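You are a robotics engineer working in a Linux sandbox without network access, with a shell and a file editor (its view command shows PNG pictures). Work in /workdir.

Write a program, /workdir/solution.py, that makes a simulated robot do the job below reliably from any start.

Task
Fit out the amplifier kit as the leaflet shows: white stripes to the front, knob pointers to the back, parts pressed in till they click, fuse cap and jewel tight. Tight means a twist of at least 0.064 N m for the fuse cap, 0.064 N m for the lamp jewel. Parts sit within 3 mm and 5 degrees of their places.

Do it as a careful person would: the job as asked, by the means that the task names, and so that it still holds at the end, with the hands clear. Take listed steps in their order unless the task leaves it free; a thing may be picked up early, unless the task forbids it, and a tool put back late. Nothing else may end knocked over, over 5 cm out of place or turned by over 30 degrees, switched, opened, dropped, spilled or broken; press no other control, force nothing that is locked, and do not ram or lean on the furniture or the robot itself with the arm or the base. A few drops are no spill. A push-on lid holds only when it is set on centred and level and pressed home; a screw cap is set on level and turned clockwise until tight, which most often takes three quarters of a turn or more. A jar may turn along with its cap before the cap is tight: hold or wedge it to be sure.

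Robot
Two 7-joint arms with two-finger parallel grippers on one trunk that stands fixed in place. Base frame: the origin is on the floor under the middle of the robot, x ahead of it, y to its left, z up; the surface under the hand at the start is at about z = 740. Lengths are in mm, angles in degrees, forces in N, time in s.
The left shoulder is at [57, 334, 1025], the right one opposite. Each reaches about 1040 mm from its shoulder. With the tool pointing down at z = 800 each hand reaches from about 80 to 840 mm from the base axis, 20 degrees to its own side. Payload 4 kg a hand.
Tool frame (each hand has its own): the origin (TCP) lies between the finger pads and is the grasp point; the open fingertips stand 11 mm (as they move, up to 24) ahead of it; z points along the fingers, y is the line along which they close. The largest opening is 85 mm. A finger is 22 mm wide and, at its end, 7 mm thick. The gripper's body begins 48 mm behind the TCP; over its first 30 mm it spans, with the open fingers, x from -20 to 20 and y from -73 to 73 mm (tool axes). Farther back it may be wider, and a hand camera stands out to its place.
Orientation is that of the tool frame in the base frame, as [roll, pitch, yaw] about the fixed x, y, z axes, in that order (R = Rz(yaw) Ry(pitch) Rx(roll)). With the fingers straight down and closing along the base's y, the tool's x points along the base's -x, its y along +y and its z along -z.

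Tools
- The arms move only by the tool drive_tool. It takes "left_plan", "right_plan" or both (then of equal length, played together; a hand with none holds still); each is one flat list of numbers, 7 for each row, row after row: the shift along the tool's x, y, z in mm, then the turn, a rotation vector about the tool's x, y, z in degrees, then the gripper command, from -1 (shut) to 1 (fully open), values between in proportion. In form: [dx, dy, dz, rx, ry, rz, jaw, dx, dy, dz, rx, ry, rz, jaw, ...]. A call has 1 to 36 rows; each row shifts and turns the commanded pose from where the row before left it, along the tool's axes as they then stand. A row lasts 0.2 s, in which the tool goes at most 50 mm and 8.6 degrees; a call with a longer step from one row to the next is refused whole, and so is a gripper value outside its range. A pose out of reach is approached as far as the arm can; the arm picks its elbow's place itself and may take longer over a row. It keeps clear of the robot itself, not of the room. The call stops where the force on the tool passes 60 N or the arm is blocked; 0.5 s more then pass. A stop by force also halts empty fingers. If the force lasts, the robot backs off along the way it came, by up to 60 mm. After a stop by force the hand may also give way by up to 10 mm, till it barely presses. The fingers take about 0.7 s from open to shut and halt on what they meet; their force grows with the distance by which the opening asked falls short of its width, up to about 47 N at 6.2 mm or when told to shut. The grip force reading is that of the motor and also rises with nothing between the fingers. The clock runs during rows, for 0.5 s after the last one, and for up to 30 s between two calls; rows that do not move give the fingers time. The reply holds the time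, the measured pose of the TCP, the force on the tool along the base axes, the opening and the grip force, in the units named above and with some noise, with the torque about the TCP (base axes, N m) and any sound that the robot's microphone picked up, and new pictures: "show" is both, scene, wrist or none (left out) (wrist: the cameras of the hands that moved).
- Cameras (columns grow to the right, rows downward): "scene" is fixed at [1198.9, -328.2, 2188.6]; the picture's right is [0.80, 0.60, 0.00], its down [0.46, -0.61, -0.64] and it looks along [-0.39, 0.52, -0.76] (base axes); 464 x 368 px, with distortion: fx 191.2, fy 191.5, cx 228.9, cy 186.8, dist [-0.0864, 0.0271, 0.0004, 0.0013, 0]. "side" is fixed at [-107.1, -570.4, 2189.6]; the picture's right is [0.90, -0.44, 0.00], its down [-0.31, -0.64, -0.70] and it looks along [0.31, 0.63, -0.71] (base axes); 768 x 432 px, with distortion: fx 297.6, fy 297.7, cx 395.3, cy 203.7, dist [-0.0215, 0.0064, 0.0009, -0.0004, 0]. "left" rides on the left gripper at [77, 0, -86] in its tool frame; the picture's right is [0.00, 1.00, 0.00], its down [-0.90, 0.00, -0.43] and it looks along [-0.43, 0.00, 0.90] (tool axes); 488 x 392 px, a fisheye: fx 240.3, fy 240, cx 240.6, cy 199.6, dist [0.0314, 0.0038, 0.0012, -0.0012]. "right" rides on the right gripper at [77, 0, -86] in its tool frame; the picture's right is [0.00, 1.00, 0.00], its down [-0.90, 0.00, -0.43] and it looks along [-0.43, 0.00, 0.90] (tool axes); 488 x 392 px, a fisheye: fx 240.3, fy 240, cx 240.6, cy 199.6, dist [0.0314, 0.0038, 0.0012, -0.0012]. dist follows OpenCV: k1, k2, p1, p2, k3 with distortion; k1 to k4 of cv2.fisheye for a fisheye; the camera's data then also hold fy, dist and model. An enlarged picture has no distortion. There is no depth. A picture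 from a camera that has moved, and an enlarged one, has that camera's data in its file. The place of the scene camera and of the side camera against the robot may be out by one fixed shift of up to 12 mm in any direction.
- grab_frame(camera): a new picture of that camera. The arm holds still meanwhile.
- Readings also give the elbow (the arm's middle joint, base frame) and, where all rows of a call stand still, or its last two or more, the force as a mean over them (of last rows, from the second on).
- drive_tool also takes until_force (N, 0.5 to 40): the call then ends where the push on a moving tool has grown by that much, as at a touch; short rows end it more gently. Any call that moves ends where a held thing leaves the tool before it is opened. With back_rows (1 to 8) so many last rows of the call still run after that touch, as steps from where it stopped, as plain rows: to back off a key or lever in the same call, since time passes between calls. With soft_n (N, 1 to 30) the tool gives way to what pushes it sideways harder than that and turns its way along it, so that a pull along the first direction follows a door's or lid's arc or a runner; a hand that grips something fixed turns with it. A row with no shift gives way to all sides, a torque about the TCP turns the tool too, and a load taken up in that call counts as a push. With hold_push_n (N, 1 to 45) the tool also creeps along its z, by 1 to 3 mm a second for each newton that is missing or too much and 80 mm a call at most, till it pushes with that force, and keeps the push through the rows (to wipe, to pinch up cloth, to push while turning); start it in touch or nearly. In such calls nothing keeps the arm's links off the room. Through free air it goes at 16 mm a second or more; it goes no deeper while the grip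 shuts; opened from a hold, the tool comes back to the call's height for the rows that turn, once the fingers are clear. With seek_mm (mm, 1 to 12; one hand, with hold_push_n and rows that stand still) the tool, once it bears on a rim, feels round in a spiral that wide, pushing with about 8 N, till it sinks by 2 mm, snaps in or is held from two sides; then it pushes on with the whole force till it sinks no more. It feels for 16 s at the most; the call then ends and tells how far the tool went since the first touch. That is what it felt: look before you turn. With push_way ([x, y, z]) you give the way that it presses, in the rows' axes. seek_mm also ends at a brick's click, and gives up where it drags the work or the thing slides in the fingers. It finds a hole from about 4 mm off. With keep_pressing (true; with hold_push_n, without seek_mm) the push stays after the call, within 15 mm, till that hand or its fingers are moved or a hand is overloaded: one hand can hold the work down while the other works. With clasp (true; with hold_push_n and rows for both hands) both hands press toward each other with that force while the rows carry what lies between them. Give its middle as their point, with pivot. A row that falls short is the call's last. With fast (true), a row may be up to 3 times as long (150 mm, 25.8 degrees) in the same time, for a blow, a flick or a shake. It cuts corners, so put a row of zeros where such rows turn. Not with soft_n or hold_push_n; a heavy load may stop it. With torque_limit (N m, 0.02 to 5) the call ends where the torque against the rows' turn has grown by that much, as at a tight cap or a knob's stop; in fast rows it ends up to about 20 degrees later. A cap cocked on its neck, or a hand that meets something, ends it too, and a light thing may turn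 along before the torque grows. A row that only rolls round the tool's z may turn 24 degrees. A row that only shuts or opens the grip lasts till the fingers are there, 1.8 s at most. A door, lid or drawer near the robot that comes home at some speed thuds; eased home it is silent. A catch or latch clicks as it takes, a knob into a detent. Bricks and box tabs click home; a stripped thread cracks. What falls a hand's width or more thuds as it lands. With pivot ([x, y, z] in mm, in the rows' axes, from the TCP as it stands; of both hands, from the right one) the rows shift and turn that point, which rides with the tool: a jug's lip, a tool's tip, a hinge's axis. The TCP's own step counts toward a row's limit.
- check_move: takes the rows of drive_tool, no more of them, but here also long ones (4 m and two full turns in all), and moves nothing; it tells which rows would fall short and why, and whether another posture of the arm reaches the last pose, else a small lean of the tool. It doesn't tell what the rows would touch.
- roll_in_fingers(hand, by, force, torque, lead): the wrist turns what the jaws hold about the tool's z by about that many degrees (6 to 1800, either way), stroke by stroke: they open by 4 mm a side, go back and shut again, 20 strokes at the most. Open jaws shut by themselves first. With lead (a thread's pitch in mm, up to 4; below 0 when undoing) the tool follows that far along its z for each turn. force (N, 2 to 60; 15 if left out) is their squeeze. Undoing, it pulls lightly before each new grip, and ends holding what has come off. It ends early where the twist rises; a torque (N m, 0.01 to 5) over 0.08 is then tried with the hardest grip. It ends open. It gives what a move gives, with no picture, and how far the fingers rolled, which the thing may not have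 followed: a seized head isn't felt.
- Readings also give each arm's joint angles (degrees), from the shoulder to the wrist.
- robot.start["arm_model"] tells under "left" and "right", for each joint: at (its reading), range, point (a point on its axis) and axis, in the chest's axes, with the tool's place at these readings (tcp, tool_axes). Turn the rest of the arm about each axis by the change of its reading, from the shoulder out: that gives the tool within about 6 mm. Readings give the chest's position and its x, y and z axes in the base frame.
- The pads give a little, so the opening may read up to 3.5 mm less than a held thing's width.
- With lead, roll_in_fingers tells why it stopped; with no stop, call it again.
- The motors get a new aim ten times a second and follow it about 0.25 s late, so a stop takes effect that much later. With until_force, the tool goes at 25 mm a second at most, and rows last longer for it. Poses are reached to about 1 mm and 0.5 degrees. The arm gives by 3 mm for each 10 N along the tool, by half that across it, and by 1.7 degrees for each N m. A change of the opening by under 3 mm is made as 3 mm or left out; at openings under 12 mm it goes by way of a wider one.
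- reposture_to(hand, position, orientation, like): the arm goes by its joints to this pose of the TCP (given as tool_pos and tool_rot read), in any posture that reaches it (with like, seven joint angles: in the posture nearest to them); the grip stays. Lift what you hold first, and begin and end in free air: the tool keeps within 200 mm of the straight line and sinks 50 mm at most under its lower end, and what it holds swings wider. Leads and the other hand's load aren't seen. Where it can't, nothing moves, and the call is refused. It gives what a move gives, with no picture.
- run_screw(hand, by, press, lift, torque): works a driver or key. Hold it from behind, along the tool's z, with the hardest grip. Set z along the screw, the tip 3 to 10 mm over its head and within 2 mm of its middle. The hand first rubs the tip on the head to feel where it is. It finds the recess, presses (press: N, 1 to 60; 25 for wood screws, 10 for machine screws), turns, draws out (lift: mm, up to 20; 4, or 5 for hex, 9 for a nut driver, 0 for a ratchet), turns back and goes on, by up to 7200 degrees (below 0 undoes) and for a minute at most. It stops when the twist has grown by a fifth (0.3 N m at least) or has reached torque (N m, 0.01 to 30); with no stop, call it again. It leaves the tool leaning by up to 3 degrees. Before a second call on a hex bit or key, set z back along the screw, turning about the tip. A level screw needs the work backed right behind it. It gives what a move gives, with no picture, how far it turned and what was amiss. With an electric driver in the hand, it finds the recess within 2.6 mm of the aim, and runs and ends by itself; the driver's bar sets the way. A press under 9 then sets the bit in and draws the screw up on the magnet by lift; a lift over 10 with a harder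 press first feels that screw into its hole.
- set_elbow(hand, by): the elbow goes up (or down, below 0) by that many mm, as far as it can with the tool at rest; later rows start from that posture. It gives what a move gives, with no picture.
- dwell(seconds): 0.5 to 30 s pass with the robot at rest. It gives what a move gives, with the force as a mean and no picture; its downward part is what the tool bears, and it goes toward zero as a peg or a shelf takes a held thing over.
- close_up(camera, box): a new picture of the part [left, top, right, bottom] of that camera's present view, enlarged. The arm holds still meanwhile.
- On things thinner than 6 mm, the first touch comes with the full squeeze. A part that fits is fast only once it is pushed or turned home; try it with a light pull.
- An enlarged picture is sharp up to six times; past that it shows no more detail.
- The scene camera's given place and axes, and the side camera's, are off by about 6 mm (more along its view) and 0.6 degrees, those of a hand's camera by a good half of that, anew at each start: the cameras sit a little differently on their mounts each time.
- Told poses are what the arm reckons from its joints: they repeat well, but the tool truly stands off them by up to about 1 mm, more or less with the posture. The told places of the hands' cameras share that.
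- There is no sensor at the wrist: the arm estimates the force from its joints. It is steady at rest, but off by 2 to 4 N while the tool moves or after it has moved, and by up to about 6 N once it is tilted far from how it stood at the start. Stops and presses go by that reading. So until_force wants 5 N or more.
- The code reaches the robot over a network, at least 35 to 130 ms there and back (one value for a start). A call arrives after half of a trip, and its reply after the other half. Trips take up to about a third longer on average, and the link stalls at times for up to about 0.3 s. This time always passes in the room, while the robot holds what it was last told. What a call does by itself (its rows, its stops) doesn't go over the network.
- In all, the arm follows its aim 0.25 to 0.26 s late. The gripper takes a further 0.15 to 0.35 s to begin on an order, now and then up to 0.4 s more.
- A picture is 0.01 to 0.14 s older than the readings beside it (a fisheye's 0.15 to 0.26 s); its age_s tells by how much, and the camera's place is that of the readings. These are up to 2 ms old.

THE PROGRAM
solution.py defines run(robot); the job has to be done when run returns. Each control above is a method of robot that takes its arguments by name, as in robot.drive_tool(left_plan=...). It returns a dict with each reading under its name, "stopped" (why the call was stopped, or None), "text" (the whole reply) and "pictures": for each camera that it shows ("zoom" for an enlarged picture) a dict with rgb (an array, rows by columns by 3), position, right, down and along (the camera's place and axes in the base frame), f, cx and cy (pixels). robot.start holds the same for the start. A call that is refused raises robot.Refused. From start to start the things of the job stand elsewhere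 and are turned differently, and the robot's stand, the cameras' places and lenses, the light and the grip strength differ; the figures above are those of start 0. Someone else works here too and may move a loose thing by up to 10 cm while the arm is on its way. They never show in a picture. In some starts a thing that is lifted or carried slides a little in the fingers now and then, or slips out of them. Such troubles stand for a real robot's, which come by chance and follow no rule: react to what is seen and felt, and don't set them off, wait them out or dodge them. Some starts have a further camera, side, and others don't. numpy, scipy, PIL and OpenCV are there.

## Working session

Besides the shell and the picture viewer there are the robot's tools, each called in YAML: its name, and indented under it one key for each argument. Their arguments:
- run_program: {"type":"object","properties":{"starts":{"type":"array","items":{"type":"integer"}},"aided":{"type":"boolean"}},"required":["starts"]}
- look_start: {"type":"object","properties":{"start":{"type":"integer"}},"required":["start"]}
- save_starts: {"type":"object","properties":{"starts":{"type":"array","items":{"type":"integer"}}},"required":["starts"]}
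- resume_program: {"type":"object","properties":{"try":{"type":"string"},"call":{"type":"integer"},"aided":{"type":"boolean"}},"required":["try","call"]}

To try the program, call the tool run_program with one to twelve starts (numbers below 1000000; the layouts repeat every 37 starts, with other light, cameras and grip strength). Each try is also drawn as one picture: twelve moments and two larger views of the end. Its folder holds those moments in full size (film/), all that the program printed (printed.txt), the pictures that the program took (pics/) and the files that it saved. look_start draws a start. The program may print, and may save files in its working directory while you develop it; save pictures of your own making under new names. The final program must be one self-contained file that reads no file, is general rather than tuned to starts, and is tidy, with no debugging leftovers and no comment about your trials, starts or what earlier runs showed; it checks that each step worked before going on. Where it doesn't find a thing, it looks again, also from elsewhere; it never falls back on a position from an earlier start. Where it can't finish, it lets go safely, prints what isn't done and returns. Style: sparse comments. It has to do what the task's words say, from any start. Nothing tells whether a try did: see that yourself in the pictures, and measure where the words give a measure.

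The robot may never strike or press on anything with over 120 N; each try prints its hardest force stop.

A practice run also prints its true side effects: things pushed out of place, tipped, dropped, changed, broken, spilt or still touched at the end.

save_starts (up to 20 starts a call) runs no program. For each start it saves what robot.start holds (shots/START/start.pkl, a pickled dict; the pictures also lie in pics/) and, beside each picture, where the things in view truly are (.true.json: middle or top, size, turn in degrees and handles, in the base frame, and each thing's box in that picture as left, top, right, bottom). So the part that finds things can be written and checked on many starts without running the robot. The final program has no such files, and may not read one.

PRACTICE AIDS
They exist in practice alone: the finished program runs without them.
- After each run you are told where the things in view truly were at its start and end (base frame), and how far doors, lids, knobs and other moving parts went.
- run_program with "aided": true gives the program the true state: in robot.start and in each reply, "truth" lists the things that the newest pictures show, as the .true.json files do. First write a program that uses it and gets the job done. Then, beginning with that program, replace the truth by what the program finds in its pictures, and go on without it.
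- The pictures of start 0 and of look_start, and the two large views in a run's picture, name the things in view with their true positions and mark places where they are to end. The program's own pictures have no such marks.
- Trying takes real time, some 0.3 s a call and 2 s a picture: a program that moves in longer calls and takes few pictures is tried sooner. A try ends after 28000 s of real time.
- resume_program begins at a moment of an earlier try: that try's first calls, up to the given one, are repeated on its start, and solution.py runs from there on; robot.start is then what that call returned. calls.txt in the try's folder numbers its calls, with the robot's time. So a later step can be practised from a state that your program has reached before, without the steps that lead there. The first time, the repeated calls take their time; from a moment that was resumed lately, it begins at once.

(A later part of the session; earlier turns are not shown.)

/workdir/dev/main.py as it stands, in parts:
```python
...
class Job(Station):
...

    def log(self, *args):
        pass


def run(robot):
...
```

```bash
cd /workdir; awk '$1>=395 && $1<=450' runs/037_start5/log.txt | cut -c1-170 | head -24; echo; awk '$1>=520 && $1<=660' runs/037_start17/log.txt | cut -c1-170 | head -60
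```

```text
 396  711.8 DONE ('shield', 90, -4)
 396  711.8 LEG fuse [ 580. -292.  762.] L [32.   12.33 36.44] spin 170.0 cost 25 ('fuse', -162, -70) 872
 402  728.1   reach fuse 0.33 moved [ 0.8 -0.5  0. ] err [-0.3  0.1  0. ] tilt 0/0
 402  728.1 SAID fuse: it is not where it was
 402  728.1 RECOVER
 412  746.5  board tray True Frame(origin=array([ 645.9, -358.6,    0. ]), yaw=np.float64(-0.44999999955028275))
 419  759.0  examine fuse 0.00->1.00 [ 580.2 -292.4  762. ] [0. 0. 1.] err [-0.8  0.6  0. ] tilt 0/0
 419  759.0 LEG fuse [ 580. -292.  762.] L [32.   12.33 36.44] spin 150.0 cost 25 ('fuse', -162, -70) 907
 426  780.3   reach fuse 0.69 moved [ 1.  -1.8  0. ] err [ 0.2 -1.1  0. ] tilt 0/0
 429  785.5   took w 6.1
 433  792.6   aim [ 1.86 -1.08] fresh 2 err [ 1.  -0.6  0.4] tilt 1/0
 436  798.7    drive until=8 [336.4 -45.3 841.9] F [-1.   1.4  0.7] w 6.1  the force on the tool changed by as much as w
 437  806.9    drive hold_=10 seek_=3 [334.4 -44.9 841.7] F [-0.6  0.8  0.2] w 6.1  it sank and bears again, or is held from two 
 438  809.1    drive hold_=4 [334.4 -45.  841.7] F [-1.3  1.5  4.2] w 6.1  
 438  809.1   set_in True off [-1.7 -0.1 -0.5]
 440  812.6 DONE ('fuse', -162, -70)
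 440  812.6 LEG cap [ 580. -380.  764.] R [ 0. 15. 27.] spin 330.0 cost 1 ('cap', -162, -70) 970
 446  826.4   reach cap 1.31 moved [ 0.  -0.2  0. ] no truth
 449  832.1   took w 22.8

 520  970.8    drive hold_=35 [559.4  -7.7 864. ] F [-6.2 -4.8 33.9] w 35.9  
 521  973.0    drive hold_=45 [559.3  -8.1 862.6] F [-9.8 -9.1 43.8] w 35.9 snap 
 522  975.2    drive hold_=5 [559.3  -8.2 862.6] F [ 0.2 -0.4  4.6] w 35.9  
 524  978.2 DONE ('shield', 30, -4)
 524  978.2 LEG shield [ 742. -375.  786.] R [ 0. 20. 64.] spin 320.0 cost 2 ('shield', 90, -4) 1112
 527  985.2   reach shield 1.73 moved [ 0.  -0.2  0. ] err [0.1 0.8 0. ] tilt 0/0
 530  991.3   took w 35.9
 531  994.0 !!!! thud
 531  994.0    drive [ 742.4 -374.3  935.8] F [0.4 0.1 2.1] w 25.2 thud the held thing left the tool; the commanded p
 531  994.0 SAID shield: the right hand was stopped: stopped in row 11 (right hand): the held thing left the tool; the commanded pose is now the measured one
 531  994.0 RECOVER
 539 1002.9  board tray True Frame(origin=array([ 668.5, -315.1,    0. ]), yaw=np.float64(-1.4999999984999999))
 543 1013.5  mark preamp (90, -4) 1 err [ 0.3  0.3 -0.2] tilt 0/0 dyaw 1 wanted -0.1
 543 1013.5 DONE ('preamp', 90, -4)
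 551 1028.9  search ['shield'] 2
 566 1063.2  examine shield 1.23->1.30 [ 728.1 -369.   764.5] [ 0.25 -0.97  0.  ] err [0.1 0.  0.5] tilt 90/90
 566 1063.2 LEG shield [ 728. -369.  764.] R [-72.     5.55  48.  ] spin 185.0 cost 22 stop [ 480. -270.  740.] [0. 0. 1.] 1184
 571 1074.3   reach shield 1.29 moved [ 0.5 -0.2  0. ] err [ 0.6 -0.2  0.5] tilt 90/90
 574 1080.0   took w 36.3
 580 1093.6    drive until=8 [ 478.9 -287.5  793.1] F [0.2 0.9 3.4] w 35.7  the force on the tool changed by as much as w
 580 1093.6   set_in True off [ 0.5 -0.3 -0.2]
 588 1104.6  examine shield 0.00->1.42 [ 480.9 -267.3  780. ] [0. 0. 1.] err [-0.1  0.7  0. ] tilt 0/0
 588 1104.6 LEG shield [ 481. -267.  780.] R [ 0. 20. 64.] spin 320.0 cost 2 ('shield', 90, -4) 1225
 591 1112.2   reach shield 1.75 moved [ 0.5 -0.8  0. ] err [ 0.4 -0.1  0. ] tilt 0/0
 594 1118.2   took w 35.9
 598 1127.9   aim [ 0.72 -0.43] fresh 2 err [-0.3 -0.5  0.5] tilt 0/0
 601 1136.4    drive until=8 [561.7 -68.  864.9] F [0.2 0.5 2.1] w 35.9  the force on the tool changed by as much as w
 601 1136.4   set_in True off [ 0.  -0.3  1.4]
 602 1138.5    drive hold_=25 [561.3 -67.1 864.5] F [-5.6 -2.7 26.2] w 35.9  
 603 1140.7    drive hold_=35 [561.2 -67.7 863.5] F [-7.3 -4.6 34.2] w 35.9 snap 
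 604 1142.9    drive hold_=5 [561.2 -67.9 863.5] F [-0.5  1.5  5.1] w 35.9  
 606 1146.3 DONE ('shield', 90, -4)
 606 1146.3 LEG fuse [ 604. -247.  762.] R [36.   10.63 35.51] spin 305.0 cost 25 ('fuse', -162, -70) 1279
 609 1154.5   reach fuse 0.48 moved [0.  1.5 0. ] err [-0.   2.2  0. ] tilt 0/0
 612 1158.8   took w 6.3
 617 1170.3   aim [0.61 0.54] fresh 2 err [-1.6  0.1  0.9] tilt 1/0
 620 1175.0    drive until=8 [477.1 184.1 858.6] F [0.2 0.4 1.9] w 6.3  the force on the tool changed by as much as w
 621 1180.4    drive hold_=10 seek_=3 [477.1 181.1 842.4] F [-0.9 -1.4  2.3] w 6.3  it sank and bears again, or is held from two 
 622 1182.5    drive hold_=4 [477.1 181.3 842.4] F [-0.5 -1.   2.8] w 6.3  
 622 1182.5   set_in True off [ 1.  -0.9  0.2]
 624 1185.5 DONE ('fuse', -162, -70)
 624 1185.5 LEG cap [ 602. -336.  764.] R [ 0. 15. 27.] spin 325.0 cost 1 ('cap', -162, -70) 1324
 627 1193.8   reach cap 1.41 moved [1. 0. 0.] no truth
 630 1199.3   took w 22.9
 635 1210.9   aim [0.35 0.49] fresh 1 no truth
 638 1216.6    drive until=8 [483.9 182.1 847.9] F [0.2 0.8 1.9] w 22.9  the force on the tool changed by as much as w
 639 1229.0    drive hold_=10 seek_=3 [483.8 181.2 835.3] F [1.3 0.  2.3] w 22.9  it sank and bears again, or is held from two 
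 640 1231.2    drive hold_=4 [483.8 181.2 835.3] F [ 0.9 -0.1  4.2] w 22.9  
 640 1231.2   set_in True off [-0.  -0.3  0.6]
 642 1234.1 SCREW ('cap', -162, -70)
 648 1249.1   reach cap 1.11 moved [-0.2  0.2  0. ] no truth
 656 1265.4 stroke cap 0.0 120.0 -4.0 2 -0.06
```

```bash
cd /workdir; for s in 3 8 11 16 17; do echo "== $s"; grep -B12 -A0 "RESEAT" runs/037_start$s/log.txt | cut -c1-170 | grep -E "LEG|hold w|aim|mark|set_in|snap|RESEAT"; done
```

```text
== 3
 155  276.0 LEG output [676. 148. 795.] L [20. 20. 70.] spin 320.0 cost 11 ('output', 72, 64) 327
 168  306.8   hold w 36.7 was err [-0.9  0.2 -0.4] tilt 0/0 dyaw 3 | turned 0.0
 169  306.8   aim [ 0.54 -0.03] fresh 4 err [-0.9  0.2 -0.4] tilt 0/0 dyaw 3
 172  312.9   set_in True off [ 0.6 -0.6  1.6]
 173  312.9   hold w 36.7 was err [-0.8 -0.2  0.3] tilt 0/0 dyaw 3 | turned 0.0
 174  315.1    drive hold_=25 [ 635.  -180.   871.1] F [-6.4  6.2 23.5] w 36.7 snap 
 180  324.4  mark output (72, 64) 1 err [-0.2 -0.   0. ] tilt 0/0 dyaw -0 wanted 3.7
 180  324.4 RESEAT ('output', 72, 64) True
== 8
 161  327.6 LEG output [728. 249. 795.] L [ 0. 20. 70.] spin 330.0 cost 3 ('output', 72, 64) 380
 171  347.1   hold w 36.3 was err [-1.5 -0.3 -0.3] tilt 1/0 dyaw 3 | turned -6.9
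 172  347.1   aim [0.41 1.54] fresh 3 err [-1.5 -0.3  0.7] tilt 1/0 dyaw -3
 175  354.1   set_in True off [ 0.1 -2.   1.3]
 176  354.1   hold w 36.3 was err [-1. -0. -0.] tilt 0/1 dyaw -4 | turned 0.0
 177  356.5    drive hold_=25 [ 460.4 -189.2  870.5] F [-6.3  1.6 24.1] w 36.3 snap 
 183  365.4  mark output (72, 64) 1 err [-0.6 -1.   0. ] tilt 0/0 dyaw -1 wanted -3.2
 183  365.4 RESEAT ('output', 72, 64) True
== 11
 128  219.0 LEG output [730. 253. 795.] L [ 0. 20. 70.] spin 330.0 cost 3 ('output', 72, 64) 251
 139  245.5   hold w 36.3 was err [-1.1  0.3 -0.1] tilt 1/0 dyaw 3 | turned 0.0
 140  245.5   aim [2.68 0.75] fresh 2 err [-1.1  0.3 -0.1] tilt 1/0 dyaw 3
 143  251.7   set_in True off [-1.4  0.5  1.2]
 144  251.7   hold w 36.3 was err [-0.3  0.2 -0. ] tilt 0/0 dyaw 3 | turned 0.0
 145  254.0    drive hold_=25 [583.5 147.  870.8] F [-6.8  3.9 24.8] w 36.3 snap 
 151  263.3  mark output (72, 64) 1 err [-0.7 -0.8  0. ] tilt 0/0 dyaw -0 wanted 3.0
 151  263.3 RESEAT ('output', 72, 64) True
== 16
 128  219.5 LEG output [661. 248. 795.] L [-4. 20. 70.] spin 145.0 cost 7 ('output', 72, 64) 254
 138  239.0   hold w 36.9 was err [-0.   0.1 -0.4] tilt 0/0 dyaw 3 | turned 0.0
 139  239.0   aim [0.04 0.38] fresh 0 err [-0.   0.1 -0.4] tilt 0/0 dyaw 3
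 142  245.3   set_in True off [ 0.2 -0.6  1.3]
 143  245.3   hold w 36.9 was err [-0.4 -0.1 -0.1] tilt 0/0 dyaw 3 | turned 0.0
 145  249.9    drive hold_=35 [610.2 -80.6 871.3] F [-10.6   9.4  34.2] w 36.9 snap 
 151  261.2  mark output (72, 64) 1 err [-0.6  0.6  0. ] tilt 0/0 dyaw -1 wanted 3.6
 151  261.2 RESEAT ('output', 72, 64) True
== 17
 123  223.8 LEG output [725. 431. 795.] L [ 0. 20. 70.] spin 20.0 cost 2 ('output', 0, 64) 265
 133  242.4   hold w 36.8 was err [-0.   0.7 -0.9] tilt 0/0 dyaw 5 | turned 0.0
 134  242.4   aim [ 0.05 -0.1 ] fresh 5 err [-0.   0.7 -0.9] tilt 0/0 dyaw 5
 137  248.6   set_in True off [ 0.2 -0.1  1.4]
 138  248.6   hold w 36.8 was err [ 0.6  0.4 -0. ] tilt 0/0 dyaw 4 | turned 0.0
 139  250.8    drive hold_=25 [625.   25.2 871. ] F [-11.    7.9  24.7] w 36.8 snap 
 145  259.4  mark output (0, 64) 1 err [0.  0.4 0. ] tilt 0/0 dyaw 0 wanted 4.7
 145  259.4 RESEAT ('output', 0, 64) True
```

```bash
cd /workdir; cat > dev/build.sh <<'EOF'
#!/bin/bash
cd /workdir; cat src/[a-y]_*.py > dev/main.py
if [ "$1" == "final" ]; then
python - <<'PY'
import re
s=open('/workdir/dev/main.py').read()
s=s.replace("\n    def log(self, *args):\n        pass\n","")
s=re.sub(r"^ *self\.log\(.*\n","",s,flags=re.M)
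open('/workdir/solution.py','w').write(s)
PY
else cat dev/main.py ${1:+dev/$1} > solution.py; fi
EOF
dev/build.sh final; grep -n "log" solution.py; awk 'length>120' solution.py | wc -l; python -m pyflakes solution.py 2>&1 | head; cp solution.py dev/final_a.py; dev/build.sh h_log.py
```

```text
171:    def logs(self, floor):
172:        return np.log(cv2.GaussianBlur(self.rgb.astype(np.float32), (0, 0), 1.1) + floor)
175:        logs = self.logs(6)
176:        return logs[..., ::2] - logs[..., 1:2] - self.camera.cast.astype(np.float32), logs
180:        hues, logs = self.hues()
182:        light = logs[..., 1] - np.clip(np.percentile(logs[::4, ::4, 1], 65), np.log(60), np.log(110))
200:        strength, angle = thin_edges(self.logs(25))
220:def thin_edges(logs):
221:    gx, gy = cv2.Sobel(logs, -1, 1, 0, scale=1 / 8), cv2.Sobel(logs, -1, 0, 1, scale=1 / 8)
596:    circle, logs = heading(np.arange(0., 360, 10)), view.logs(12)
598:    inner, outer, plate = (view.sample(part.top + (shifts[:, None] + radius * circle) @ part.frame.T, logs)
603:    return max(ring - 0.15, 0) + np.median(plate.mean(-1)) - np.median(logs.mean(-1)) + 0.4
616:    edges = np.linalg.norm(np.gradient(view.sample(strip, view.logs(12)), axis=1), axis=-1)
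626:    blue = cv2.GaussianBlur(np.log(view.rgb[..., 2] + np.float32(12)), (0, 0), 0.7)
0
python3.13: No module named pyflakes
```

run_program:
  starts: [58,61,63,64,65,66,69,70]
  aided: true

```text
start 58: the program ran to its end; ended at 1579 s after 854 calls; force stops 0; side effects: none; picture: runs/038_start58/film.png
truly, at the start (base frame, mm): amplifier chassis middle [508.0, -152.0, 799.0], turned 176.0 degrees; mains fuse middle [531.0, -346.0, 762.0], turned -86.0 degrees; output valve middle [676.0, 331.0, 795.0], turned -70.0 degrees; output valve middle [676.0, 199.0, 795.0], turned -125.0 degrees; rectifier valve middle [676.0, 265.0, 797.0], turned -40.0 degrees; plug-in capacitor middle [610.0, 331.0, 782.0], turned -105.0 degrees; plug-in capacitor middle [610.0, 199.0, 782.0], turned -60.0 degrees; preamp valve middle [610.0, 265.0, 781.0], turned -140.0 degrees; preamp valve middle [544.0, 331.0, 781.0], turned -80.0 degrees; preamp valve middle [544.0, 265.0, 781.0], turned -50.0 degrees; preamp valve middle [525.0, 144.0, 754.0], turned -91.0 degrees; valve shield middle [663.0, -336.0, 786.0], turned -86.0 degrees; valve shield middle [668.0, -402.0, 786.0], turned -86.0 degrees; valve shield middle [675.0, -476.0, 786.0], turned -38.0 degrees; valve shield middle [607.0, -472.0, 786.0], turned -86.0 degrees; control knob middle [599.0, -337.0, 755.0], turned -61.0 degrees
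truly, at the end (base frame, mm): amplifier chassis middle [508.0, -152.0, 799.0], turned 176.0 degrees; mains fuse middle [674.0, -95.0, 812.0], turned -165.0 degrees; output valve middle [503.0, -216.0, 847.0], turned 175.0 degrees; output valve middle [431.0, -210.0, 847.0], turned 173.0 degrees; rectifier valve middle [575.0, -221.0, 850.0], turned 173.0 degrees; plug-in capacitor middle [349.0, -132.0, 835.0], turned 175.0 degrees; plug-in capacitor middle [668.0, -156.0, 835.0], turned 176.0 degrees; preamp valve middle [478.0, -146.0, 834.0], turned 177.0 degrees; preamp valve middle [538.0, -150.0, 834.0], turned 176.0 degrees; preamp valve middle [598.0, -155.0, 834.0], turned 174.0 degrees; preamp valve middle [419.0, -141.0, 834.0], turned 176.0 degrees; valve shield middle [478.0, -146.0, 836.0], turned -1.0 degrees; valve shield middle [538.0, -150.0, 836.0], turned 1.0 degrees; valve shield middle [419.0, -141.0, 836.0], turned 48.0 degrees; valve shield middle [598.0, -155.0, 836.0], turned 8.0 degrees; control knob middle [423.0, -79.0, 807.0], turned 176.0 degrees
cap: it is not where it was

start 61: the program ran to its end; ended at 1571 s after 888 calls; force stops 0; side effects: none; picture: runs/038_start61/film.png
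truly, at the start (base frame, mm): amplifier chassis middle [547.0, 82.0, 799.0], turned -102.0 degrees; output valve middle [676.0, 481.0, 795.0], turned -70.0 degrees; output valve middle [676.0, 349.0, 795.0], turned -125.0 degrees; rectifier valve middle [676.0, 415.0, 797.0], turned -40.0 degrees; plug-in capacitor middle [610.0, 481.0, 782.0], turned -105.0 degrees; plug-in capacitor middle [610.0, 349.0, 782.0], turned -60.0 degrees; preamp valve middle [610.0, 415.0, 781.0], turned -140.0 degrees; preamp valve middle [501.0, 529.0, 754.0], turned 100.0 degrees; preamp valve middle [544.0, 415.0, 781.0], turned -50.0 degrees; preamp valve middle [544.0, 349.0, 781.0], turned -115.0 degrees; valve shield middle [687.0, -189.0, 786.0], turned -86.0 degrees; valve shield middle [692.0, -255.0, 786.0], turned -86.0 degrees; valve shield middle [697.0, -321.0, 786.0], turned -86.0 degrees; valve shield middle [631.0, -326.0, 786.0], turned -86.0 degrees; control knob middle [623.0, -190.0, 755.0], turned -61.0 degrees; control knob middle [636.0, -231.0, 755.0], turned -126.0 degrees
truly, at the end (base frame, mm): amplifier chassis middle [547.0, 82.0, 799.0], turned -102.0 degrees; output valve middle [609.0, 68.0, 847.0], turned -103.0 degrees; output valve middle [594.0, -2.0, 847.0], turned -102.0 degrees; rectifier valve middle [625.0, 139.0, 850.0], turned -102.0 degrees; plug-in capacitor middle [505.0, -73.0, 835.0], turned -102.0 degrees; plug-in capacitor middle [573.0, 240.0, 835.0], turned -103.0 degrees; preamp valve middle [549.0, 112.0, 834.0], turned -103.0 degrees; preamp valve middle [524.0, -5.0, 834.0], turned -103.0 degrees; preamp valve middle [562.0, 171.0, 834.0], turned -102.0 degrees; preamp valve middle [537.0, 53.0, 834.0], turned -102.0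 degrees; valve shield middle [562.0, 171.0, 836.0], turned 138.0 degrees; valve shield middle [549.0, 112.0, 836.0], turned 82.0 degrees; valve shield middle [524.0, -5.0, 836.0], turned 82.0 degrees; valve shield middle [537.0, 53.0, 836.0], turned 83.0 degrees; control knob middle [463.0, 8.0, 807.0], turned -102.0 degrees; control knob middle [489.0, 125.0, 807.0], turned -102.0 degrees

start 63: the program ran to its end; ended at 1514 s after 841 calls; force stops 0; side effects: none; picture: runs/038_start63/film.png
truly, at the start (base frame, mm): amplifier chassis middle [610.0, -19.0, 799.0], turned -101.0 degrees; output valve middle [776.0, 381.0, 795.0], turned -70.0 degrees; output valve middle [776.0, 249.0, 795.0], turned -125.0 degrees; rectifier valve middle [776.0, 315.0, 797.0], turned -40.0 degrees; plug-in capacitor middle [710.0, 381.0, 782.0], turned -105.0 degrees; plug-in capacitor middle [710.0, 249.0, 782.0], turned -60.0 degrees; preamp valve middle [710.0, 315.0, 781.0], turned -140.0 degrees; preamp valve middle [644.0, 381.0, 781.0], turned -80.0 degrees; preamp valve middle [583.0, 337.0, 754.0], turned -175.0 degrees; preamp valve middle [644.0, 249.0, 781.0], turned -115.0 degrees; valve shield middle [776.0, -297.0, 786.0], turned -91.0 degrees; valve shield middle [775.0, -363.0, 786.0], turned -91.0 degrees; valve shield middle [775.0, -429.0, 786.0], turned -91.0 degrees; valve shield middle [709.0, -429.0, 786.0], turned -91.0 degrees; control knob middle [712.0, -293.0, 755.0], turned -66.0 degrees; control knob middle [722.0, -335.0, 755.0], turned -131.0 degrees
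truly, at the end (base frame, mm): amplifier chassis middle [610.0, -19.0, 799.0], turned -101.0 degrees; output valve middle [672.0, -31.0, 847.0], turned -101.0 degrees; output valve middle [659.0, -102.0, 847.0], turned -101.0 degrees; rectifier valve middle [686.0, 40.0, 850.0], turned -101.0 degrees; plug-in capacitor middle [572.0, -174.0, 835.0], turned -101.0 degrees; plug-in capacitor middle [632.0, 140.0, 835.0], turned -101.0 degrees; preamp valve middle [611.0, 11.0, 834.0], turned -101.0 degrees; preamp valve middle [623.0, 70.0, 834.0], turned -101.0 degrees; preamp valve middle [589.0, -106.0, 834.0], turned -101.0 degrees; preamp valve middle [600.0, -48.0, 834.0], turned -101.0 degrees; valve shield middle [611.0, 11.0, 836.0], turned -41.0 degrees; valve shield middle [600.0, -48.0, 836.0], turned 78.0 degrees; valve shield middle [589.0, -106.0, 836.0], turned 56.0 degrees; valve shield middle [623.0, 70.0, 836.0], turned 139.0 degrees; control knob middle [528.0, -95.0, 807.0], turned -101.0 degrees; control knob middle [539.0, -36.0, 807.0], turned -101.0 degrees

start 64: the program ran to its end; ended at 1860 s after 995 calls; force stops 0; side effects: none; picture: runs/038_start64/film.png
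truly, at the start (base frame, mm): amplifier chassis middle [584.0, 28.0, 799.0], turned -178.0 degrees; output valve middle [726.0, 381.0, 795.0], turned -70.0 degrees; output valve middle [757.0, 181.0, 758.0], turned -102.0 degrees; rectifier valve middle [726.0, 315.0, 797.0], turned -40.0 degrees; plug-in capacitor middle [522.0, 406.0, 757.0], turned 169.0 degrees; plug-in capacitor middle [660.0, 249.0, 782.0], turned -60.0 degrees; preamp valve middle [660.0, 315.0, 781.0], turned -140.0 degrees; preamp valve middle [594.0, 381.0, 781.0], turned -80.0 degrees; preamp valve middle [661.0, 464.0, 754.0], turned 50.0 degrees; preamp valve middle [594.0, 249.0, 781.0], turned -115.0 degrees; valve shield middle [726.0, -246.0, 786.0], turned -85.0 degrees; valve shield middle [732.0, -312.0, 786.0], turned -85.0 degrees; valve shield middle [738.0, -378.0, 786.0], turned -85.0 degrees; valve shield middle [673.0, -384.0, 786.0], turned -85.0 degrees; control knob middle [662.0, -248.0, 755.0], turned -60.0 degrees; control knob middle [676.0, -289.0, 755.0], turned -125.0 degrees
truly, at the end (base frame, mm): amplifier chassis middle [584.0, 28.0, 799.0], turned -178.0 degrees; output valve middle [587.0, -36.0, 847.0], turned -177.0 degrees; output valve middle [515.0, -39.0, 847.0], turned -177.0 degrees; rectifier valve middle [658.0, -33.0, 850.0], turned -178.0 degrees; plug-in capacitor middle [424.0, 30.0, 835.0], turned -177.0 degrees; plug-in capacitor middle [743.0, 43.0, 835.0], turned -177.0 degrees; preamp valve middle [674.0, 36.0, 834.0], turned -178.0 degrees; preamp valve middle [614.0, 34.0, 834.0], turned -178.0 degrees; preamp valve middle [494.0, 29.0, 834.0], turned -177.0 degrees; preamp valve middle [554.0, 31.0, 834.0], turned -179.0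 degrees; valve shield middle [614.0, 34.0, 836.0], turned 8.0 degrees; valve shield middle [674.0, 36.0, 836.0], turned 22.0 degrees; valve shield middle [494.0, 29.0, 836.0], turned 6.0 degrees; valve shield middle [554.0, 31.0, 836.0], turned 7.0 degrees; control knob middle [491.0, 90.0, 807.0], turned -175.0 degrees; control knob middle [611.0, 96.0, 807.0], turned -177.0 degrees
preamp: it is not where it was

start 65: the program ran to its end; ended at 1385 s after 769 calls; force stops 0; side effects: none; picture: runs/038_start65/film.png
truly, at the start (base frame, mm): amplifier chassis middle [468.0, -52.0, 799.0], turned 180.0 degrees; mains fuse middle [560.0, -226.0, 762.0], turned -91.0 degrees; output valve middle [656.0, 419.0, 795.0], turned -74.0 degrees; output valve middle [648.0, 287.0, 795.0], turned -129.0 degrees; rectifier valve middle [652.0, 353.0, 797.0], turned -44.0 degrees; plug-in capacitor middle [590.0, 423.0, 782.0], turned -109.0 degrees; plug-in capacitor middle [582.0, 291.0, 782.0], turned -64.0 degrees; preamp valve middle [586.0, 357.0, 781.0], turned -144.0 degrees; preamp valve middle [524.0, 427.0, 781.0], turned -84.0 degrees; preamp valve middle [520.0, 361.0, 781.0], turned -54.0 degrees; preamp valve middle [516.0, 295.0, 781.0], turned -119.0 degrees; valve shield middle [692.0, -227.0, 786.0], turned -91.0 degrees; valve shield middle [691.0, -293.0, 786.0], turned -91.0 degrees; valve shield middle [691.0, -359.0, 786.0], turned -91.0 degrees; valve shield middle [625.0, -359.0, 786.0], turned -91.0 degrees; control knob middle [628.0, -223.0, 755.0], turned -66.0 degrees
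truly, at the end (base frame, mm): amplifier chassis middle [468.0, -52.0, 799.0], turned 180.0 degrees; mains fuse middle [631.0, 17.0, 812.0], turned 149.0 degrees; output valve middle [396.0, -116.0, 847.0], turned -179.0 degrees; output valve middle [468.0, -116.0, 847.0], turned 179.0 degrees; rectifier valve middle [540.0, -117.0, 850.0], turned 180.0 degrees; plug-in capacitor middle [308.0, -44.0, 835.0], turned 179.0 degrees; plug-in capacitor middle [628.0, -45.0, 835.0], turned 179.0 degrees; preamp valve middle [498.0, -48.0, 834.0], turned -179.0 degrees; preamp valve middle [438.0, -48.0, 834.0], turned -179.0 degrees; preamp valve middle [558.0, -49.0, 834.0], turned 179.0 degrees; preamp valve middle [378.0, -48.0, 834.0], turned 180.0 degrees; valve shield middle [438.0, -48.0, 836.0], turned -1.0 degrees; valve shield middle [558.0, -49.0, 836.0], turned 40.0 degrees; valve shield middle [378.0, -48.0, 836.0], turned -2.0 degrees; valve shield middle [498.0, -48.0, 836.0], turned 2.0 degrees; control knob middle [378.0, 14.0, 807.0], turned 180.0 degrees

start 66: the program ran to its end; ended at 2101 s after 1115 calls; force stops 0; side effects: none; picture: runs/038_start66/film.png
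truly, at the start (base frame, mm): amplifier chassis middle [527.0, -26.0, 799.0], turned -92.0 degrees; mains fuse middle [553.0, -287.0, 762.0], turned -90.0 degrees; output valve middle [679.0, 373.0, 795.0], turned -68.0 degrees; output valve middle [683.0, 241.0, 795.0], turned -123.0 degrees; rectifier valve middle [681.0, 307.0, 797.0], turned -38.0 degrees; plug-in capacitor middle [613.0, 371.0, 782.0], turned -103.0 degrees; plug-in capacitor middle [617.0, 239.0, 782.0], turned -58.0 degrees; preamp valve middle [615.0, 305.0, 781.0], turned -138.0 degrees; preamp valve middle [488.0, 377.0, 754.0], turned -14.0 degrees; preamp valve middle [549.0, 303.0, 781.0], turned -48.0 degrees; preamp valve middle [551.0, 237.0, 781.0], turned -113.0 degrees; valve shield middle [691.0, -293.0, 786.0], turned -17.0 degrees; valve shield middle [685.0, -353.0, 786.0], turned -90.0 degrees; valve shield middle [685.0, -419.0, 786.0], turned -90.0 degrees; valve shield middle [619.0, -419.0, 786.0], turned -90.0 degrees; control knob middle [621.0, -283.0, 755.0], turned -65.0 degrees
truly, at the end (base frame, mm): amplifier chassis middle [527.0, -26.0, 799.0], turned -92.0 degrees; mains fuse middle [498.0, 191.0, 743.0], turned -21.0 degrees; output valve middle [591.0, -27.0, 847.0], turned -91.0 degrees; output valve middle [589.0, -99.0, 847.0], turned -91.0 degrees; rectifier valve middle [593.0, 44.0, 850.0], turned -91.0 degrees; plug-in capacitor middle [515.0, -185.0, 835.0], turned -92.0 degrees; plug-in capacitor middle [524.0, 134.0, 835.0], turned -92.0 degrees; preamp valve middle [524.0, 4.0, 834.0], turned -91.0 degrees; preamp valve middle [521.0, -116.0, 834.0], turned -93.0 degrees; preamp valve middle [526.0, 64.0, 834.0], turned -91.0 degrees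; preamp valve middle [523.0, -56.0, 834.0], turned -92.0 degrees; valve shield middle [524.0, 4.0, 836.0], turned 173.0 degrees; valve shield middle [521.0, -116.0, 836.0], turned 122.0 degrees; valve shield middle [523.0, -56.0, 836.0], turned 91.0 degrees; valve shield middle [526.0, 64.0, 836.0], turned 88.0 degrees; control knob middle [459.0, -114.0, 807.0], turned -93.0 degrees
shield: the valve under it has come loose
cap: it does not go in

start 69: the program ran to its end; ended at 2088 s after 1112 calls; force stops 0; side effects: none; picture: runs/038_start69/film.png
truly, at the start (base frame, mm): amplifier chassis middle [516.0, -20.0, 799.0], turned -130.0 degrees; mains fuse middle [578.0, -291.0, 762.0], turned -93.0 degrees; output valve middle [676.0, 381.0, 795.0], turned -70.0 degrees; output valve middle [676.0, 249.0, 795.0], turned -125.0 degrees; rectifier valve middle [676.0, 315.0, 797.0], turned -40.0 degrees; plug-in capacitor middle [610.0, 381.0, 782.0], turned -105.0 degrees; plug-in capacitor middle [610.0, 249.0, 782.0], turned -60.0 degrees; preamp valve middle [610.0, 315.0, 781.0], turned -140.0 degrees; preamp valve middle [544.0, 381.0, 781.0], turned -80.0 degrees; preamp valve middle [544.0, 315.0, 781.0], turned -50.0 degrees; preamp valve middle [544.0, 249.0, 781.0], turned -115.0 degrees; valve shield middle [710.0, -297.0, 786.0], turned -93.0 degrees; valve shield middle [706.0, -363.0, 786.0], turned -93.0 degrees; valve shield middle [703.0, -429.0, 786.0], turned -93.0 degrees; valve shield middle [637.0, -426.0, 786.0], turned -93.0 degrees; control knob middle [646.0, -290.0, 755.0], turned -68.0 degrees
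truly, at the end (base frame, mm): amplifier chassis middle [516.0, -20.0, 799.0], turned -130.0 degrees; mains fuse middle [568.0, 148.0, 812.0], turned -112.0 degrees; output valve middle [566.0, -62.0, 847.0], turned -130.0 degrees; output valve middle [519.0, -117.0, 847.0], turned -132.0 degrees; rectifier valve middle [612.0, -6.0, 850.0], turned -130.0 degrees; plug-in capacitor middle [408.0, -138.0, 835.0], turned -131.0 degrees; plug-in capacitor middle [613.0, 107.0, 835.0], turned -130.0 degrees; preamp valve middle [456.0, -87.0, 834.0], turned -130.0 degrees; preamp valve middle [571.0, 51.0, 834.0], turned -130.0 degrees; preamp valve middle [533.0, 5.0, 834.0], turned -132.0 degrees; preamp valve middle [494.0, -41.0, 834.0], turned -132.0 degrees; valve shield middle [456.0, -87.0, 836.0], turned 66.0 degrees; valve shield middle [533.0, 5.0, 836.0], turned 53.0 degrees; valve shield middle [494.0, -41.0, 836.0], turned 46.0 degrees; valve shield middle [571.0, 51.0, 836.0], turned 47.0 degrees; control knob middle [408.0, -47.0, 807.0], turned -129.0 degrees
shield: the right hand was stopped: stopped in row 7 (right hand): the held thing left the tool; the commanded pose is now the measured one
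knob: it is not where it was

start 70: the program ran to its end; ended at 1597 s after 845 calls; force stops 0; side effects: none; picture: runs/038_start70/film.png
truly, at the start (base frame, mm): amplifier chassis middle [571.0, -79.0, 799.0], turned -94.0 degrees; mains fuse middle [544.0, -339.0, 762.0], turned -90.0 degrees; output valve middle [665.0, 332.0, 795.0], turned -75.0 degrees; output valve middle [654.0, 201.0, 795.0], turned -130.0 degrees; rectifier valve middle [659.0, 266.0, 797.0], turned -45.0 degrees; plug-in capacitor middle [599.0, 338.0, 782.0], turned -110.0 degrees; plug-in capacitor middle [588.0, 206.0, 782.0], turned -65.0 degrees; preamp valve middle [594.0, 272.0, 781.0], turned -145.0 degrees; preamp valve middle [534.0, 344.0, 781.0], turned -85.0 degrees; preamp valve middle [528.0, 278.0, 781.0], turned -55.0 degrees; preamp valve middle [522.0, 212.0, 781.0], turned -120.0 degrees; valve shield middle [676.0, -339.0, 786.0], turned -90.0 degrees; valve shield middle [676.0, -405.0, 786.0], turned -90.0 degrees; valve shield middle [679.0, -479.0, 786.0], turned 70.0 degrees; valve shield middle [610.0, -471.0, 786.0], turned -90.0 degrees; control knob middle [612.0, -335.0, 755.0], turned -65.0 degrees
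truly, at the end (base frame, mm): amplifier chassis middle [571.0, -79.0, 799.0], turned -94.0 degrees; mains fuse middle [511.0, 87.0, 812.0], turned -106.0 degrees; output valve middle [635.0, -83.0, 847.0], turned -94.0 degrees; output valve middle [630.0, -155.0, 847.0], turned -94.0 degrees; rectifier valve middle [640.0, -11.0, 850.0], turned -94.0 degrees; plug-in capacitor middle [553.0, -238.0, 835.0], turned -94.0 degrees; plug-in capacitor middle [574.0, 81.0, 835.0], turned -94.0 degrees; preamp valve middle [565.0, -109.0, 834.0], turned -93.0 degrees; preamp valve middle [569.0, -49.0, 834.0], turned -94.0 degrees; preamp valve middle [573.0, 11.0, 834.0], turned -94.0 degrees; preamp valve middle [561.0, -168.0, 834.0], turned -94.0 degrees; valve shield middle [565.0, -109.0, 836.0], turned 88.0 degrees; valve shield middle [573.0, 11.0, 836.0], turned 123.0 degrees; valve shield middle [561.0, -168.0, 836.0], turned -116.0 degrees; valve shield middle [569.0, -49.0, 836.0], turned 88.0 degrees; control knob middle [500.0, -164.0, 807.0], turned -92.0 degrees
cap: it does not go in
```

```bash
cd /workdir; n=$(grep -n "LEG fuse" runs/038_start66/log.txt | head -1 | cut -d: -f1); tail -n +$n runs/038_start66/log.txt | cut -c1-165 | head -90
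```

```text
 632 1166.8 LEG fuse [ 552. -284.  762.] R [36.   10.63 35.51] spin 315.0 cost 25 ('fuse', -162, -70) 1328
 635 1174.6   reach fuse 0.68 moved [-2.2 -0.2  0. ] err [-2.9  2.3  0. ] tilt 0/0
 638 1179.0   took w 5.9
 643 1190.2   aim [-1.56  1.9 ] fresh 2 err [-2.4  0.   1.6] tilt 1/0
 646 1194.9    drive until=8 [452.7 142.9 858.5] F [1.3 1.1 1.4] w 5.9  the force on the tool changed by as much as w
 647 1202.2    drive hold_=10 seek_=3 [451.5 148.  842.7] F [-0.7  1.2  1. ] w 5.9  it sank and bears again, or is held from two 
 648 1204.4    drive hold_=4 [451.6 148.1 842.7] F [-0.9  0.7  4.2] w 5.9  
 648 1204.4   set_in True off [-1.2  5.9  0.1]
 650 1207.1 DONE ('fuse', -162, -70)
 650 1207.1 LEG cap [ 553. -372.  764.] R [ 0. 15. 27.] spin 330.0 cost 1 ('cap', -162, -70) 1373
 653 1215.1   reach cap 0.86 moved [-0.8 -1.5  0. ] no truth
 656 1220.7   took w 22.8
 661 1232.5   aim [-1.14  1.42] fresh 1 no truth
 663 1236.4    drive until=8 [461.  141.2 863.7] F [-0.2  2.9  0.3] w 22.8  the force on the tool changed by as much as w
 664 1237.8    drive until=8 [460.8 140.2 863.7] F [-0.5  2.   0. ] w 22.8  the force on the tool changed by as much as w
 665 1255.0    drive hold_=10 seek_=3 [460.5 143.7 863.2] F [-0.1  2.   7.9] w 22.8  
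 666 1257.1    drive hold_=4 [460.2 143.3 863.2] F [0.  2.1 4.5] w 22.8  
 670 1264.5    drive until=8 [461.5 142.6 863.6] F [0.1 1.1 2.4] w 22.8  the force on the tool changed by as much as w
 670 1264.5   set_in False off [-0.   2.8 28.7]
 672 1266.3   aim [-1.18  1.29] fresh 1 no truth
 674 1270.2    drive until=8 [462.3 140.7 863.7] F [0.5 4.6 1.4] w 22.8  the force on the tool changed by as much as w
 675 1271.6    drive until=8 [462.  140.4 863.7] F [-0.2  4.4  2.5] w 22.8  the force on the tool changed by as much as w
 676 1288.8    drive hold_=10 seek_=6 [467.5 139.2 863.2] F [0.9 1.5 8.4] w 22.8  
 677 1291.0    drive hold_=4 [466.5 138.9 863.3] F [0.4 0.8 3.4] w 22.8  
 681 1299.5    drive until=8 [461.1 142.7 847.8] F [1.4 2.5 0.3] w 22.8  the force on the tool changed by as much as w
 681 1299.5   set_in False off [-0.3  3.  12.9]
 683 1301.7   aim [-1.25  1.29] fresh 1 no truth
 686 1307.2    drive until=8 [461.6 139.2 847.7] F [-0.9  2.1  1.5] w 22.8  the force on the tool changed by as much as w
 687 1324.4    drive hold_=10 seek_=10 [460.6 132.3 847.8] F [6.2 1.2 7.4] w 22.8  
 688 1326.5    drive hold_=4 [458.5 132.4 847.6] F [4.4 1.3 5.1] w 22.8  
 692 1334.0    drive until=8 [461.  142.8 847.7] F [0.8 2.7 0.3] w 22.8  the force on the tool changed by as much as w
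 692 1334.0   set_in False off [-0.3  3.2 12.8]
 693 1336.2 SAID cap: it does not go in
 693 1336.2 RECOVER
 701 1352.2    drive until=8 [ 552.  -373.1  781.8] F [ 2.2 -0.6  0.7] w 22.8  the force on the tool changed by as much as w
 701 1352.2   set_in True off [ 0.1 -0.5 -0.1]
 712 1372.5  chassis True Frame(origin=array([527.26, -25.76,   0.  ]), yaw=np.float64(-91.71424615980197))
 720 1392.2  board block True Frame(origin=array([615. , 305.2,   0. ]), yaw=np.float64(1.599999998399897))
 730 1420.4  examine cap 0.00->1.12 [ 552.8 -374.2  763.7] [0. 0. 1.] no truth
 730 1420.4 LEG cap [ 553. -374.  764.] R [ 0. 15. 27.] spin 310.0 cost 1 ('cap', -162, -70) 1643
 733 1425.0   reach cap 1.28 moved [ 0.8 -0.2  0. ] no truth
 737 1431.5   took w 22.4
 743 1444.2   aim [-1.2  1.3] fresh 1 no truth
 746 1449.8    drive until=8 [460.2 139.9 847.6] F [0.5 0.9 1.5] w 22.4  the force on the tool changed by as much as w
 747 1466.9    drive hold_=10 seek_=3 [458.5 143.9 847.5] F [-1.8  0.7  4.7] w 22.4  
 748 1469.1    drive hold_=4 [458.7 144.1 847.5] F [-1.4  0.7  3.9] w 22.4  
 752 1476.4    drive until=8 [460.8 142.8 847.5] F [2.7 1.2 1.9] w 22.4  the force on the tool changed by as much as w
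 752 1476.4   set_in False off [ 0.3  3.3 13. ]
 754 1478.6   aim [-1.13  1.24] fresh 1 no truth
 757 1484.2    drive until=8 [461.  139.2 847.5] F [ 0.2  3.3 -1.9] w 22.4  the force on the tool changed by as much as w
 758 1501.4    drive hold_=10 seek_=6 [467.4 137.5 847.7] F [-0.4  3.7  6.7] w 22.4  
 759 1503.6    drive hold_=4 [467.3 136.4 847.6] F [0.1 2.6 4. ] w 22.4  
 763 1511.0    drive until=8 [461.2 141.4 847.5] F [-0.8  1.5 -0.7] w 22.4  the force on the tool changed by as much as w
 763 1511.0   set_in False off [ 0.6  1.7 13. ]
 765 1513.2   aim [-1.3   1.35] fresh 1 no truth
 768 1518.8    drive until=8 [460.1 139.9 847.7] F [-0.5  0.2  0.2] w 22.4  the force on the tool changed by as much as w
 769 1524.0    drive hold_=10 seek_=10 [461.7 138.1 834.7] F [ 0.6  3.3 -0.1] w 22.4  it sank and bears again, or is held from two 
 770 1526.2    drive hold_=4 [461.7 138.1 834.7] F [-0.3  1.7  4.2] w 22.4  
 770 1526.2   set_in True off [ 1.5 -1.5  0.2]
 772 1529.5 SCREW ('cap', -162, -70)
 778 1544.2   reach cap 1.02 moved [0.5 0.2 0. ] no truth
 786 1560.6 stroke cap 0.0 120.0 -4.0 2 0.14
 792 1574.3 stroke cap 120.0 120.0 -4.0 2 0.08
 798 1586.8 stroke cap 240.0 120.0 -4.0 2 0.03
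 804 1599.0 stroke cap 360.0 120.0 -4.0 2 0.04
 810 1612.6 stroke cap 480.0 120.0 -4.0 2 0.1
 816 1626.5 stroke cap 600.0 120.0 -4.0 2 -0.13
 822 1638.9 stroke cap 720.0 120.0 -4.0 2 -0.12
 828 1651.5 stroke cap 840.0 120.0 -4.0 2 0.29
 842 1670.2 stroke cap 960.0 120.0 -4.0 6 0.09
 848 1682.4 stroke cap 1080.0 120.0 -4.0 2 0.43
 862 1699.2 stroke cap 1200.0 120.0 -4.0 6 0.42
 876 1716.5 stroke cap 1320.0 120.0 -4.0 6 0.35
 876 1716.5 DONE ('cap', -162, -70)
 876 1716.5 LEG jewel [ 557. -418.  756.] R [-20.    18.78  24.62] spin 60.0 cost 22 ('jewel', 162, -70) 2084
 882 1729.1   reach jewel 1.11 moved [ 1.5 -1.   0. ] no truth
 885 1734.4   took w 24.1
 889 1742.0   aim [-0.66  1.52] fresh 1 no truth
 892 1747.0    drive until=8 [ 454.2 -183.7  833.4] F [-0.1  3.3  1.3] w 24.1  the force on the tool changed by as much as w
 893 1756.9    drive hold_=10 seek_=3 [ 452.8 -185.3  828.6] F [-0.3  3.6  2.2] w 24.1  it sank and bears again, or is held from two 
 894 1759.1    drive hold_=4 [ 452.8 -185.3  828.6] F [-0.8  3.5  4.1] w 24.1  
 894 1759.1   set_in True off [-1.2 -1.4  0.2]
 896 1762.2 SCREW ('jewel', 162, -70)
 902 1778.0   reach jewel 0.97 moved [0.8 0.  0. ] no truth
 910 1790.2 stroke jewel 0.0 90.0 0.0 2 0.09
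 916 1799.6 stroke jewel 90.0 90.0 0.0 2 0.04
 922 1807.6 stroke jewel 180.0 90.0 0.0 2 0.04
 928 1817.1 stroke jewel 270.0 90.0 0.0 2 0.05
 934 1825.7 stroke jewel 360.0 90.0 0.0 2 -0.0
 940 1834.8 stroke jewel 450.0 90.0 0.0 2 -0.02
```

```bash
cd /workdir; n=$(grep -n "LEG fuse" runs/038_start70/log.txt | head -1 | cut -d: -f1); tail -n +$n runs/038_start70/log.txt | cut -c1-165 | head -75
```

```text
 419  774.6 LEG fuse [ 545. -340.  762.] R [36.   10.63 35.51] spin 315.0 cost 25 ('fuse', -162, -70) 889
 422  782.5   reach fuse 0.47 moved [-1.   1.5  0. ] err [-0.1  0.3  0. ] tilt 0/0
 425  786.9   took w 6.3
 429  797.5   aim [ 0.45 -0.25] fresh 2 err [-0.1  0.4 -0.6] tilt 1/0
 432  802.4    drive until=8 [505.1  89.5 858.8] F [2.4 2.3 1. ] w 6.3  the force on the tool changed by as much as w
 433  815.4    drive hold_=10 seek_=3 [503.   91.7 842.6] F [0.7 0.3 0.6] w 5.9  it sank and bears again, or is held from two 
 434  817.6    drive hold_=4 [503.   91.7 842.6] F [-0.1 -0.7  4.7] w 5.9  
 434  817.6   set_in True off [-1.4  2.2  0. ]
 436  820.9 DONE ('fuse', -162, -70)
 436  820.9 LEG cap [ 545. -428.  764.] R [ 0. 15. 27.] spin 330.0 cost 1 ('cap', -162, -70) 947
 439  829.3   reach cap 1.20 moved [0.2 0.  0. ] no truth
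 442  835.0   took w 22.8
 447  846.6   aim [ 0.44 -0.44] fresh 1 no truth
 450  852.2    drive until=8 [513.3  86.8 848. ] F [0.8 0.6 1.5] w 22.8  the force on the tool changed by as much as w
 451  869.5    drive hold_=10 seek_=3 [509.5  86.4 847.8] F [ 1.2 -2.4  8.7] w 22.8  
 452  871.7    drive hold_=4 [509.1  86.8 847.8] F [ 2.  -1.5  3.7] w 22.8  
 456  879.1    drive until=8 [513.   89.4 847.8] F [0.7 0.  1. ] w 22.8  the force on the tool changed by as much as w
 456  879.1   set_in False off [-0.6  2.9 13.2]
 458  881.4   aim [ 0.27 -0.37] fresh 1 no truth
 461  887.0    drive until=8 [513.6  86.2 847.9] F [0.3 1.4 0.9] w 22.8  the force on the tool changed by as much as w
 462  904.3    drive hold_=10 seek_=6 [518.4  86.5 847.9] F [-6.5  6.   7.7] w 22.8  
 463  906.5    drive hold_=4 [518.3  84.9 847.9] F [-7.2  3.5  4.7] w 22.8  
 467  914.2    drive until=8 [512.3  89.1 847.8] F [0.8 1.  0.1] w 22.8  the force on the tool changed by as much as w
 467  914.2   set_in False off [-1.   2.6 13.2]
 469  916.4   aim [ 0.26 -0.34] fresh 1 no truth
 472  922.1    drive until=8 [513.5  86.9 848.2] F [-1.1  0.5  1.2] w 22.8  the force on the tool changed by as much as w
 473  939.2    drive hold_=10 seek_=10 [518.2  87.  847.7] F [-5.6  6.2  7.7] w 22.8  
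 474  941.5    drive hold_=4 [518.1  85.3 847.7] F [-6.   3.9  4.2] w 22.8  
 475  943.3    drive until=9 [518.5  84.7 853.6] F [-0.3  1.6 -1.5] w 22.8  the force on the tool changed by as much as w
 478  948.4    drive until=8 [513.1  89.7 847.8] F [ 0.  -0.3 -0.6] w 22.8  the force on the tool changed by as much as w
 478  948.4   set_in False off [-0.   3.3 13.2]
 479  950.6 SAID cap: it does not go in
 479  950.6 RECOVER
 486  966.1    drive until=8 [ 544.1 -427.3  781.8] F [0.1 1.2 0.2] w 22.8  the force on the tool changed by as much as w
 486  966.1   set_in True off [-0.2 -0.1  0.2]
 496  980.8  chassis True Frame(origin=array([571.69, -79.44,   0.  ]), yaw=np.float64(-93.69784957155349))
 506 1007.0  examine cap 0.00->1.54 [ 544.1 -428.5  763.7] [0. 0. 1.] no truth
 506 1007.0 LEG cap [ 544. -428.  764.] R [ 0. 15. 27.] spin 270.0 cost 1 ('cap', -162, -70) 1193
 509 1012.1   reach cap 1.44 moved [ 0.2 -0.2  0. ] no truth
 512 1017.9   took w 22.8
 517 1031.0   aim [ 0.37 -0.36] fresh 1 no truth
 520 1036.8    drive until=8 [512.3  86.4 848.5] F [-0.6  1.1 -1.5] w 22.8  the force on the tool changed by as much as w
 521 1053.3    drive hold_=10 seek_=3 [510.4  87.3 835.8] F [ 0.3  1.1 -0.1] w 22.8  it sank and bears again, or is held from two 
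 522 1055.5    drive hold_=4 [510.4  87.3 835.8] F [-1.  -0.1  4.8] w 22.8  
 522 1055.5   set_in True off [-2.3  0.9  0.3]
 524 1059.0 SCREW ('cap', -162, -70)
 530 1074.7   reach cap 0.93 moved [0.2 0.2 0. ] no truth
 538 1092.1 stroke cap 0.0 120.0 -4.0 2 -0.06
 544 1104.7 stroke cap 120.0 120.0 -4.0 2 0.07
 550 1117.4 stroke cap 240.0 120.0 -4.0 2 0.08
 556 1130.1 stroke cap 360.0 120.0 -4.0 2 -0.02
 562 1143.0 stroke cap 480.0 120.0 -4.0 2 -0.09
 568 1156.2 stroke cap 600.0 120.0 -4.0 2 0.13
 574 1168.8 stroke cap 720.0 120.0 -4.0 2 -0.09
 580 1181.7 stroke cap 840.0 120.0 -4.0 2 -0.04
 586 1194.3 stroke cap 960.0 120.0 -4.0 2 0.29
 600 1211.6 stroke cap 1080.0 120.0 -4.0 6 0.3
 614 1230.6 stroke cap 1200.0 120.0 -4.0 6 0.27
 614 1230.6 DONE ('cap', -162, -70)
 614 1230.6 LEG jewel [ 549. -474.  756.] R [-20.    18.78  24.62] spin 60.0 cost 22 ('jewel', 162, -70) 1507
 620 1243.7   reach jewel 1.30 moved [-0.5  0.5  0. ] no truth
 623 1249.4   took w 24.1
 627 1257.2   aim [0.39 0.02] fresh 1 no truth
 630 1262.4    drive until=8 [ 493.9 -236.3  834. ] F [-0.7  1.5 -0.7] w 24.1  the force on the tool changed by as much as w
 631 1274.2    drive hold_=10 seek_=3 [ 492.7 -235.6  828.7] F [-0.5  1.2 -0.3] w 24.1  it sank and bears again, or is held from two 
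 632 1276.4    drive hold_=4 [ 492.7 -235.6  828.7] F [-1.6  0.9  4.1] w 24.1  
 632 1276.4   set_in True off [-0.4  0.9 -0. ]
 634 1279.9 SCREW ('jewel', 162, -70)
 637 1285.9   reach jewel 0.92 moved [0.2 0.8 0. ] no truth
 645 1298.4 stroke jewel 0.0 90.0 0.0 2 0.01
 651 1306.0 stroke jewel 90.0 90.0 0.0 2 0.03
 657 1313.7 stroke jewel 180.0 90.0 0.0 2 0.11
 663 1321.0 stroke jewel 270.0 90.0 0.0 2 0.11
 669 1328.5 stroke jewel 360.0 90.0 0.0 2 0.05
 675 1336.1 stroke jewel 450.0 90.0 0.0 2 -0.02
```

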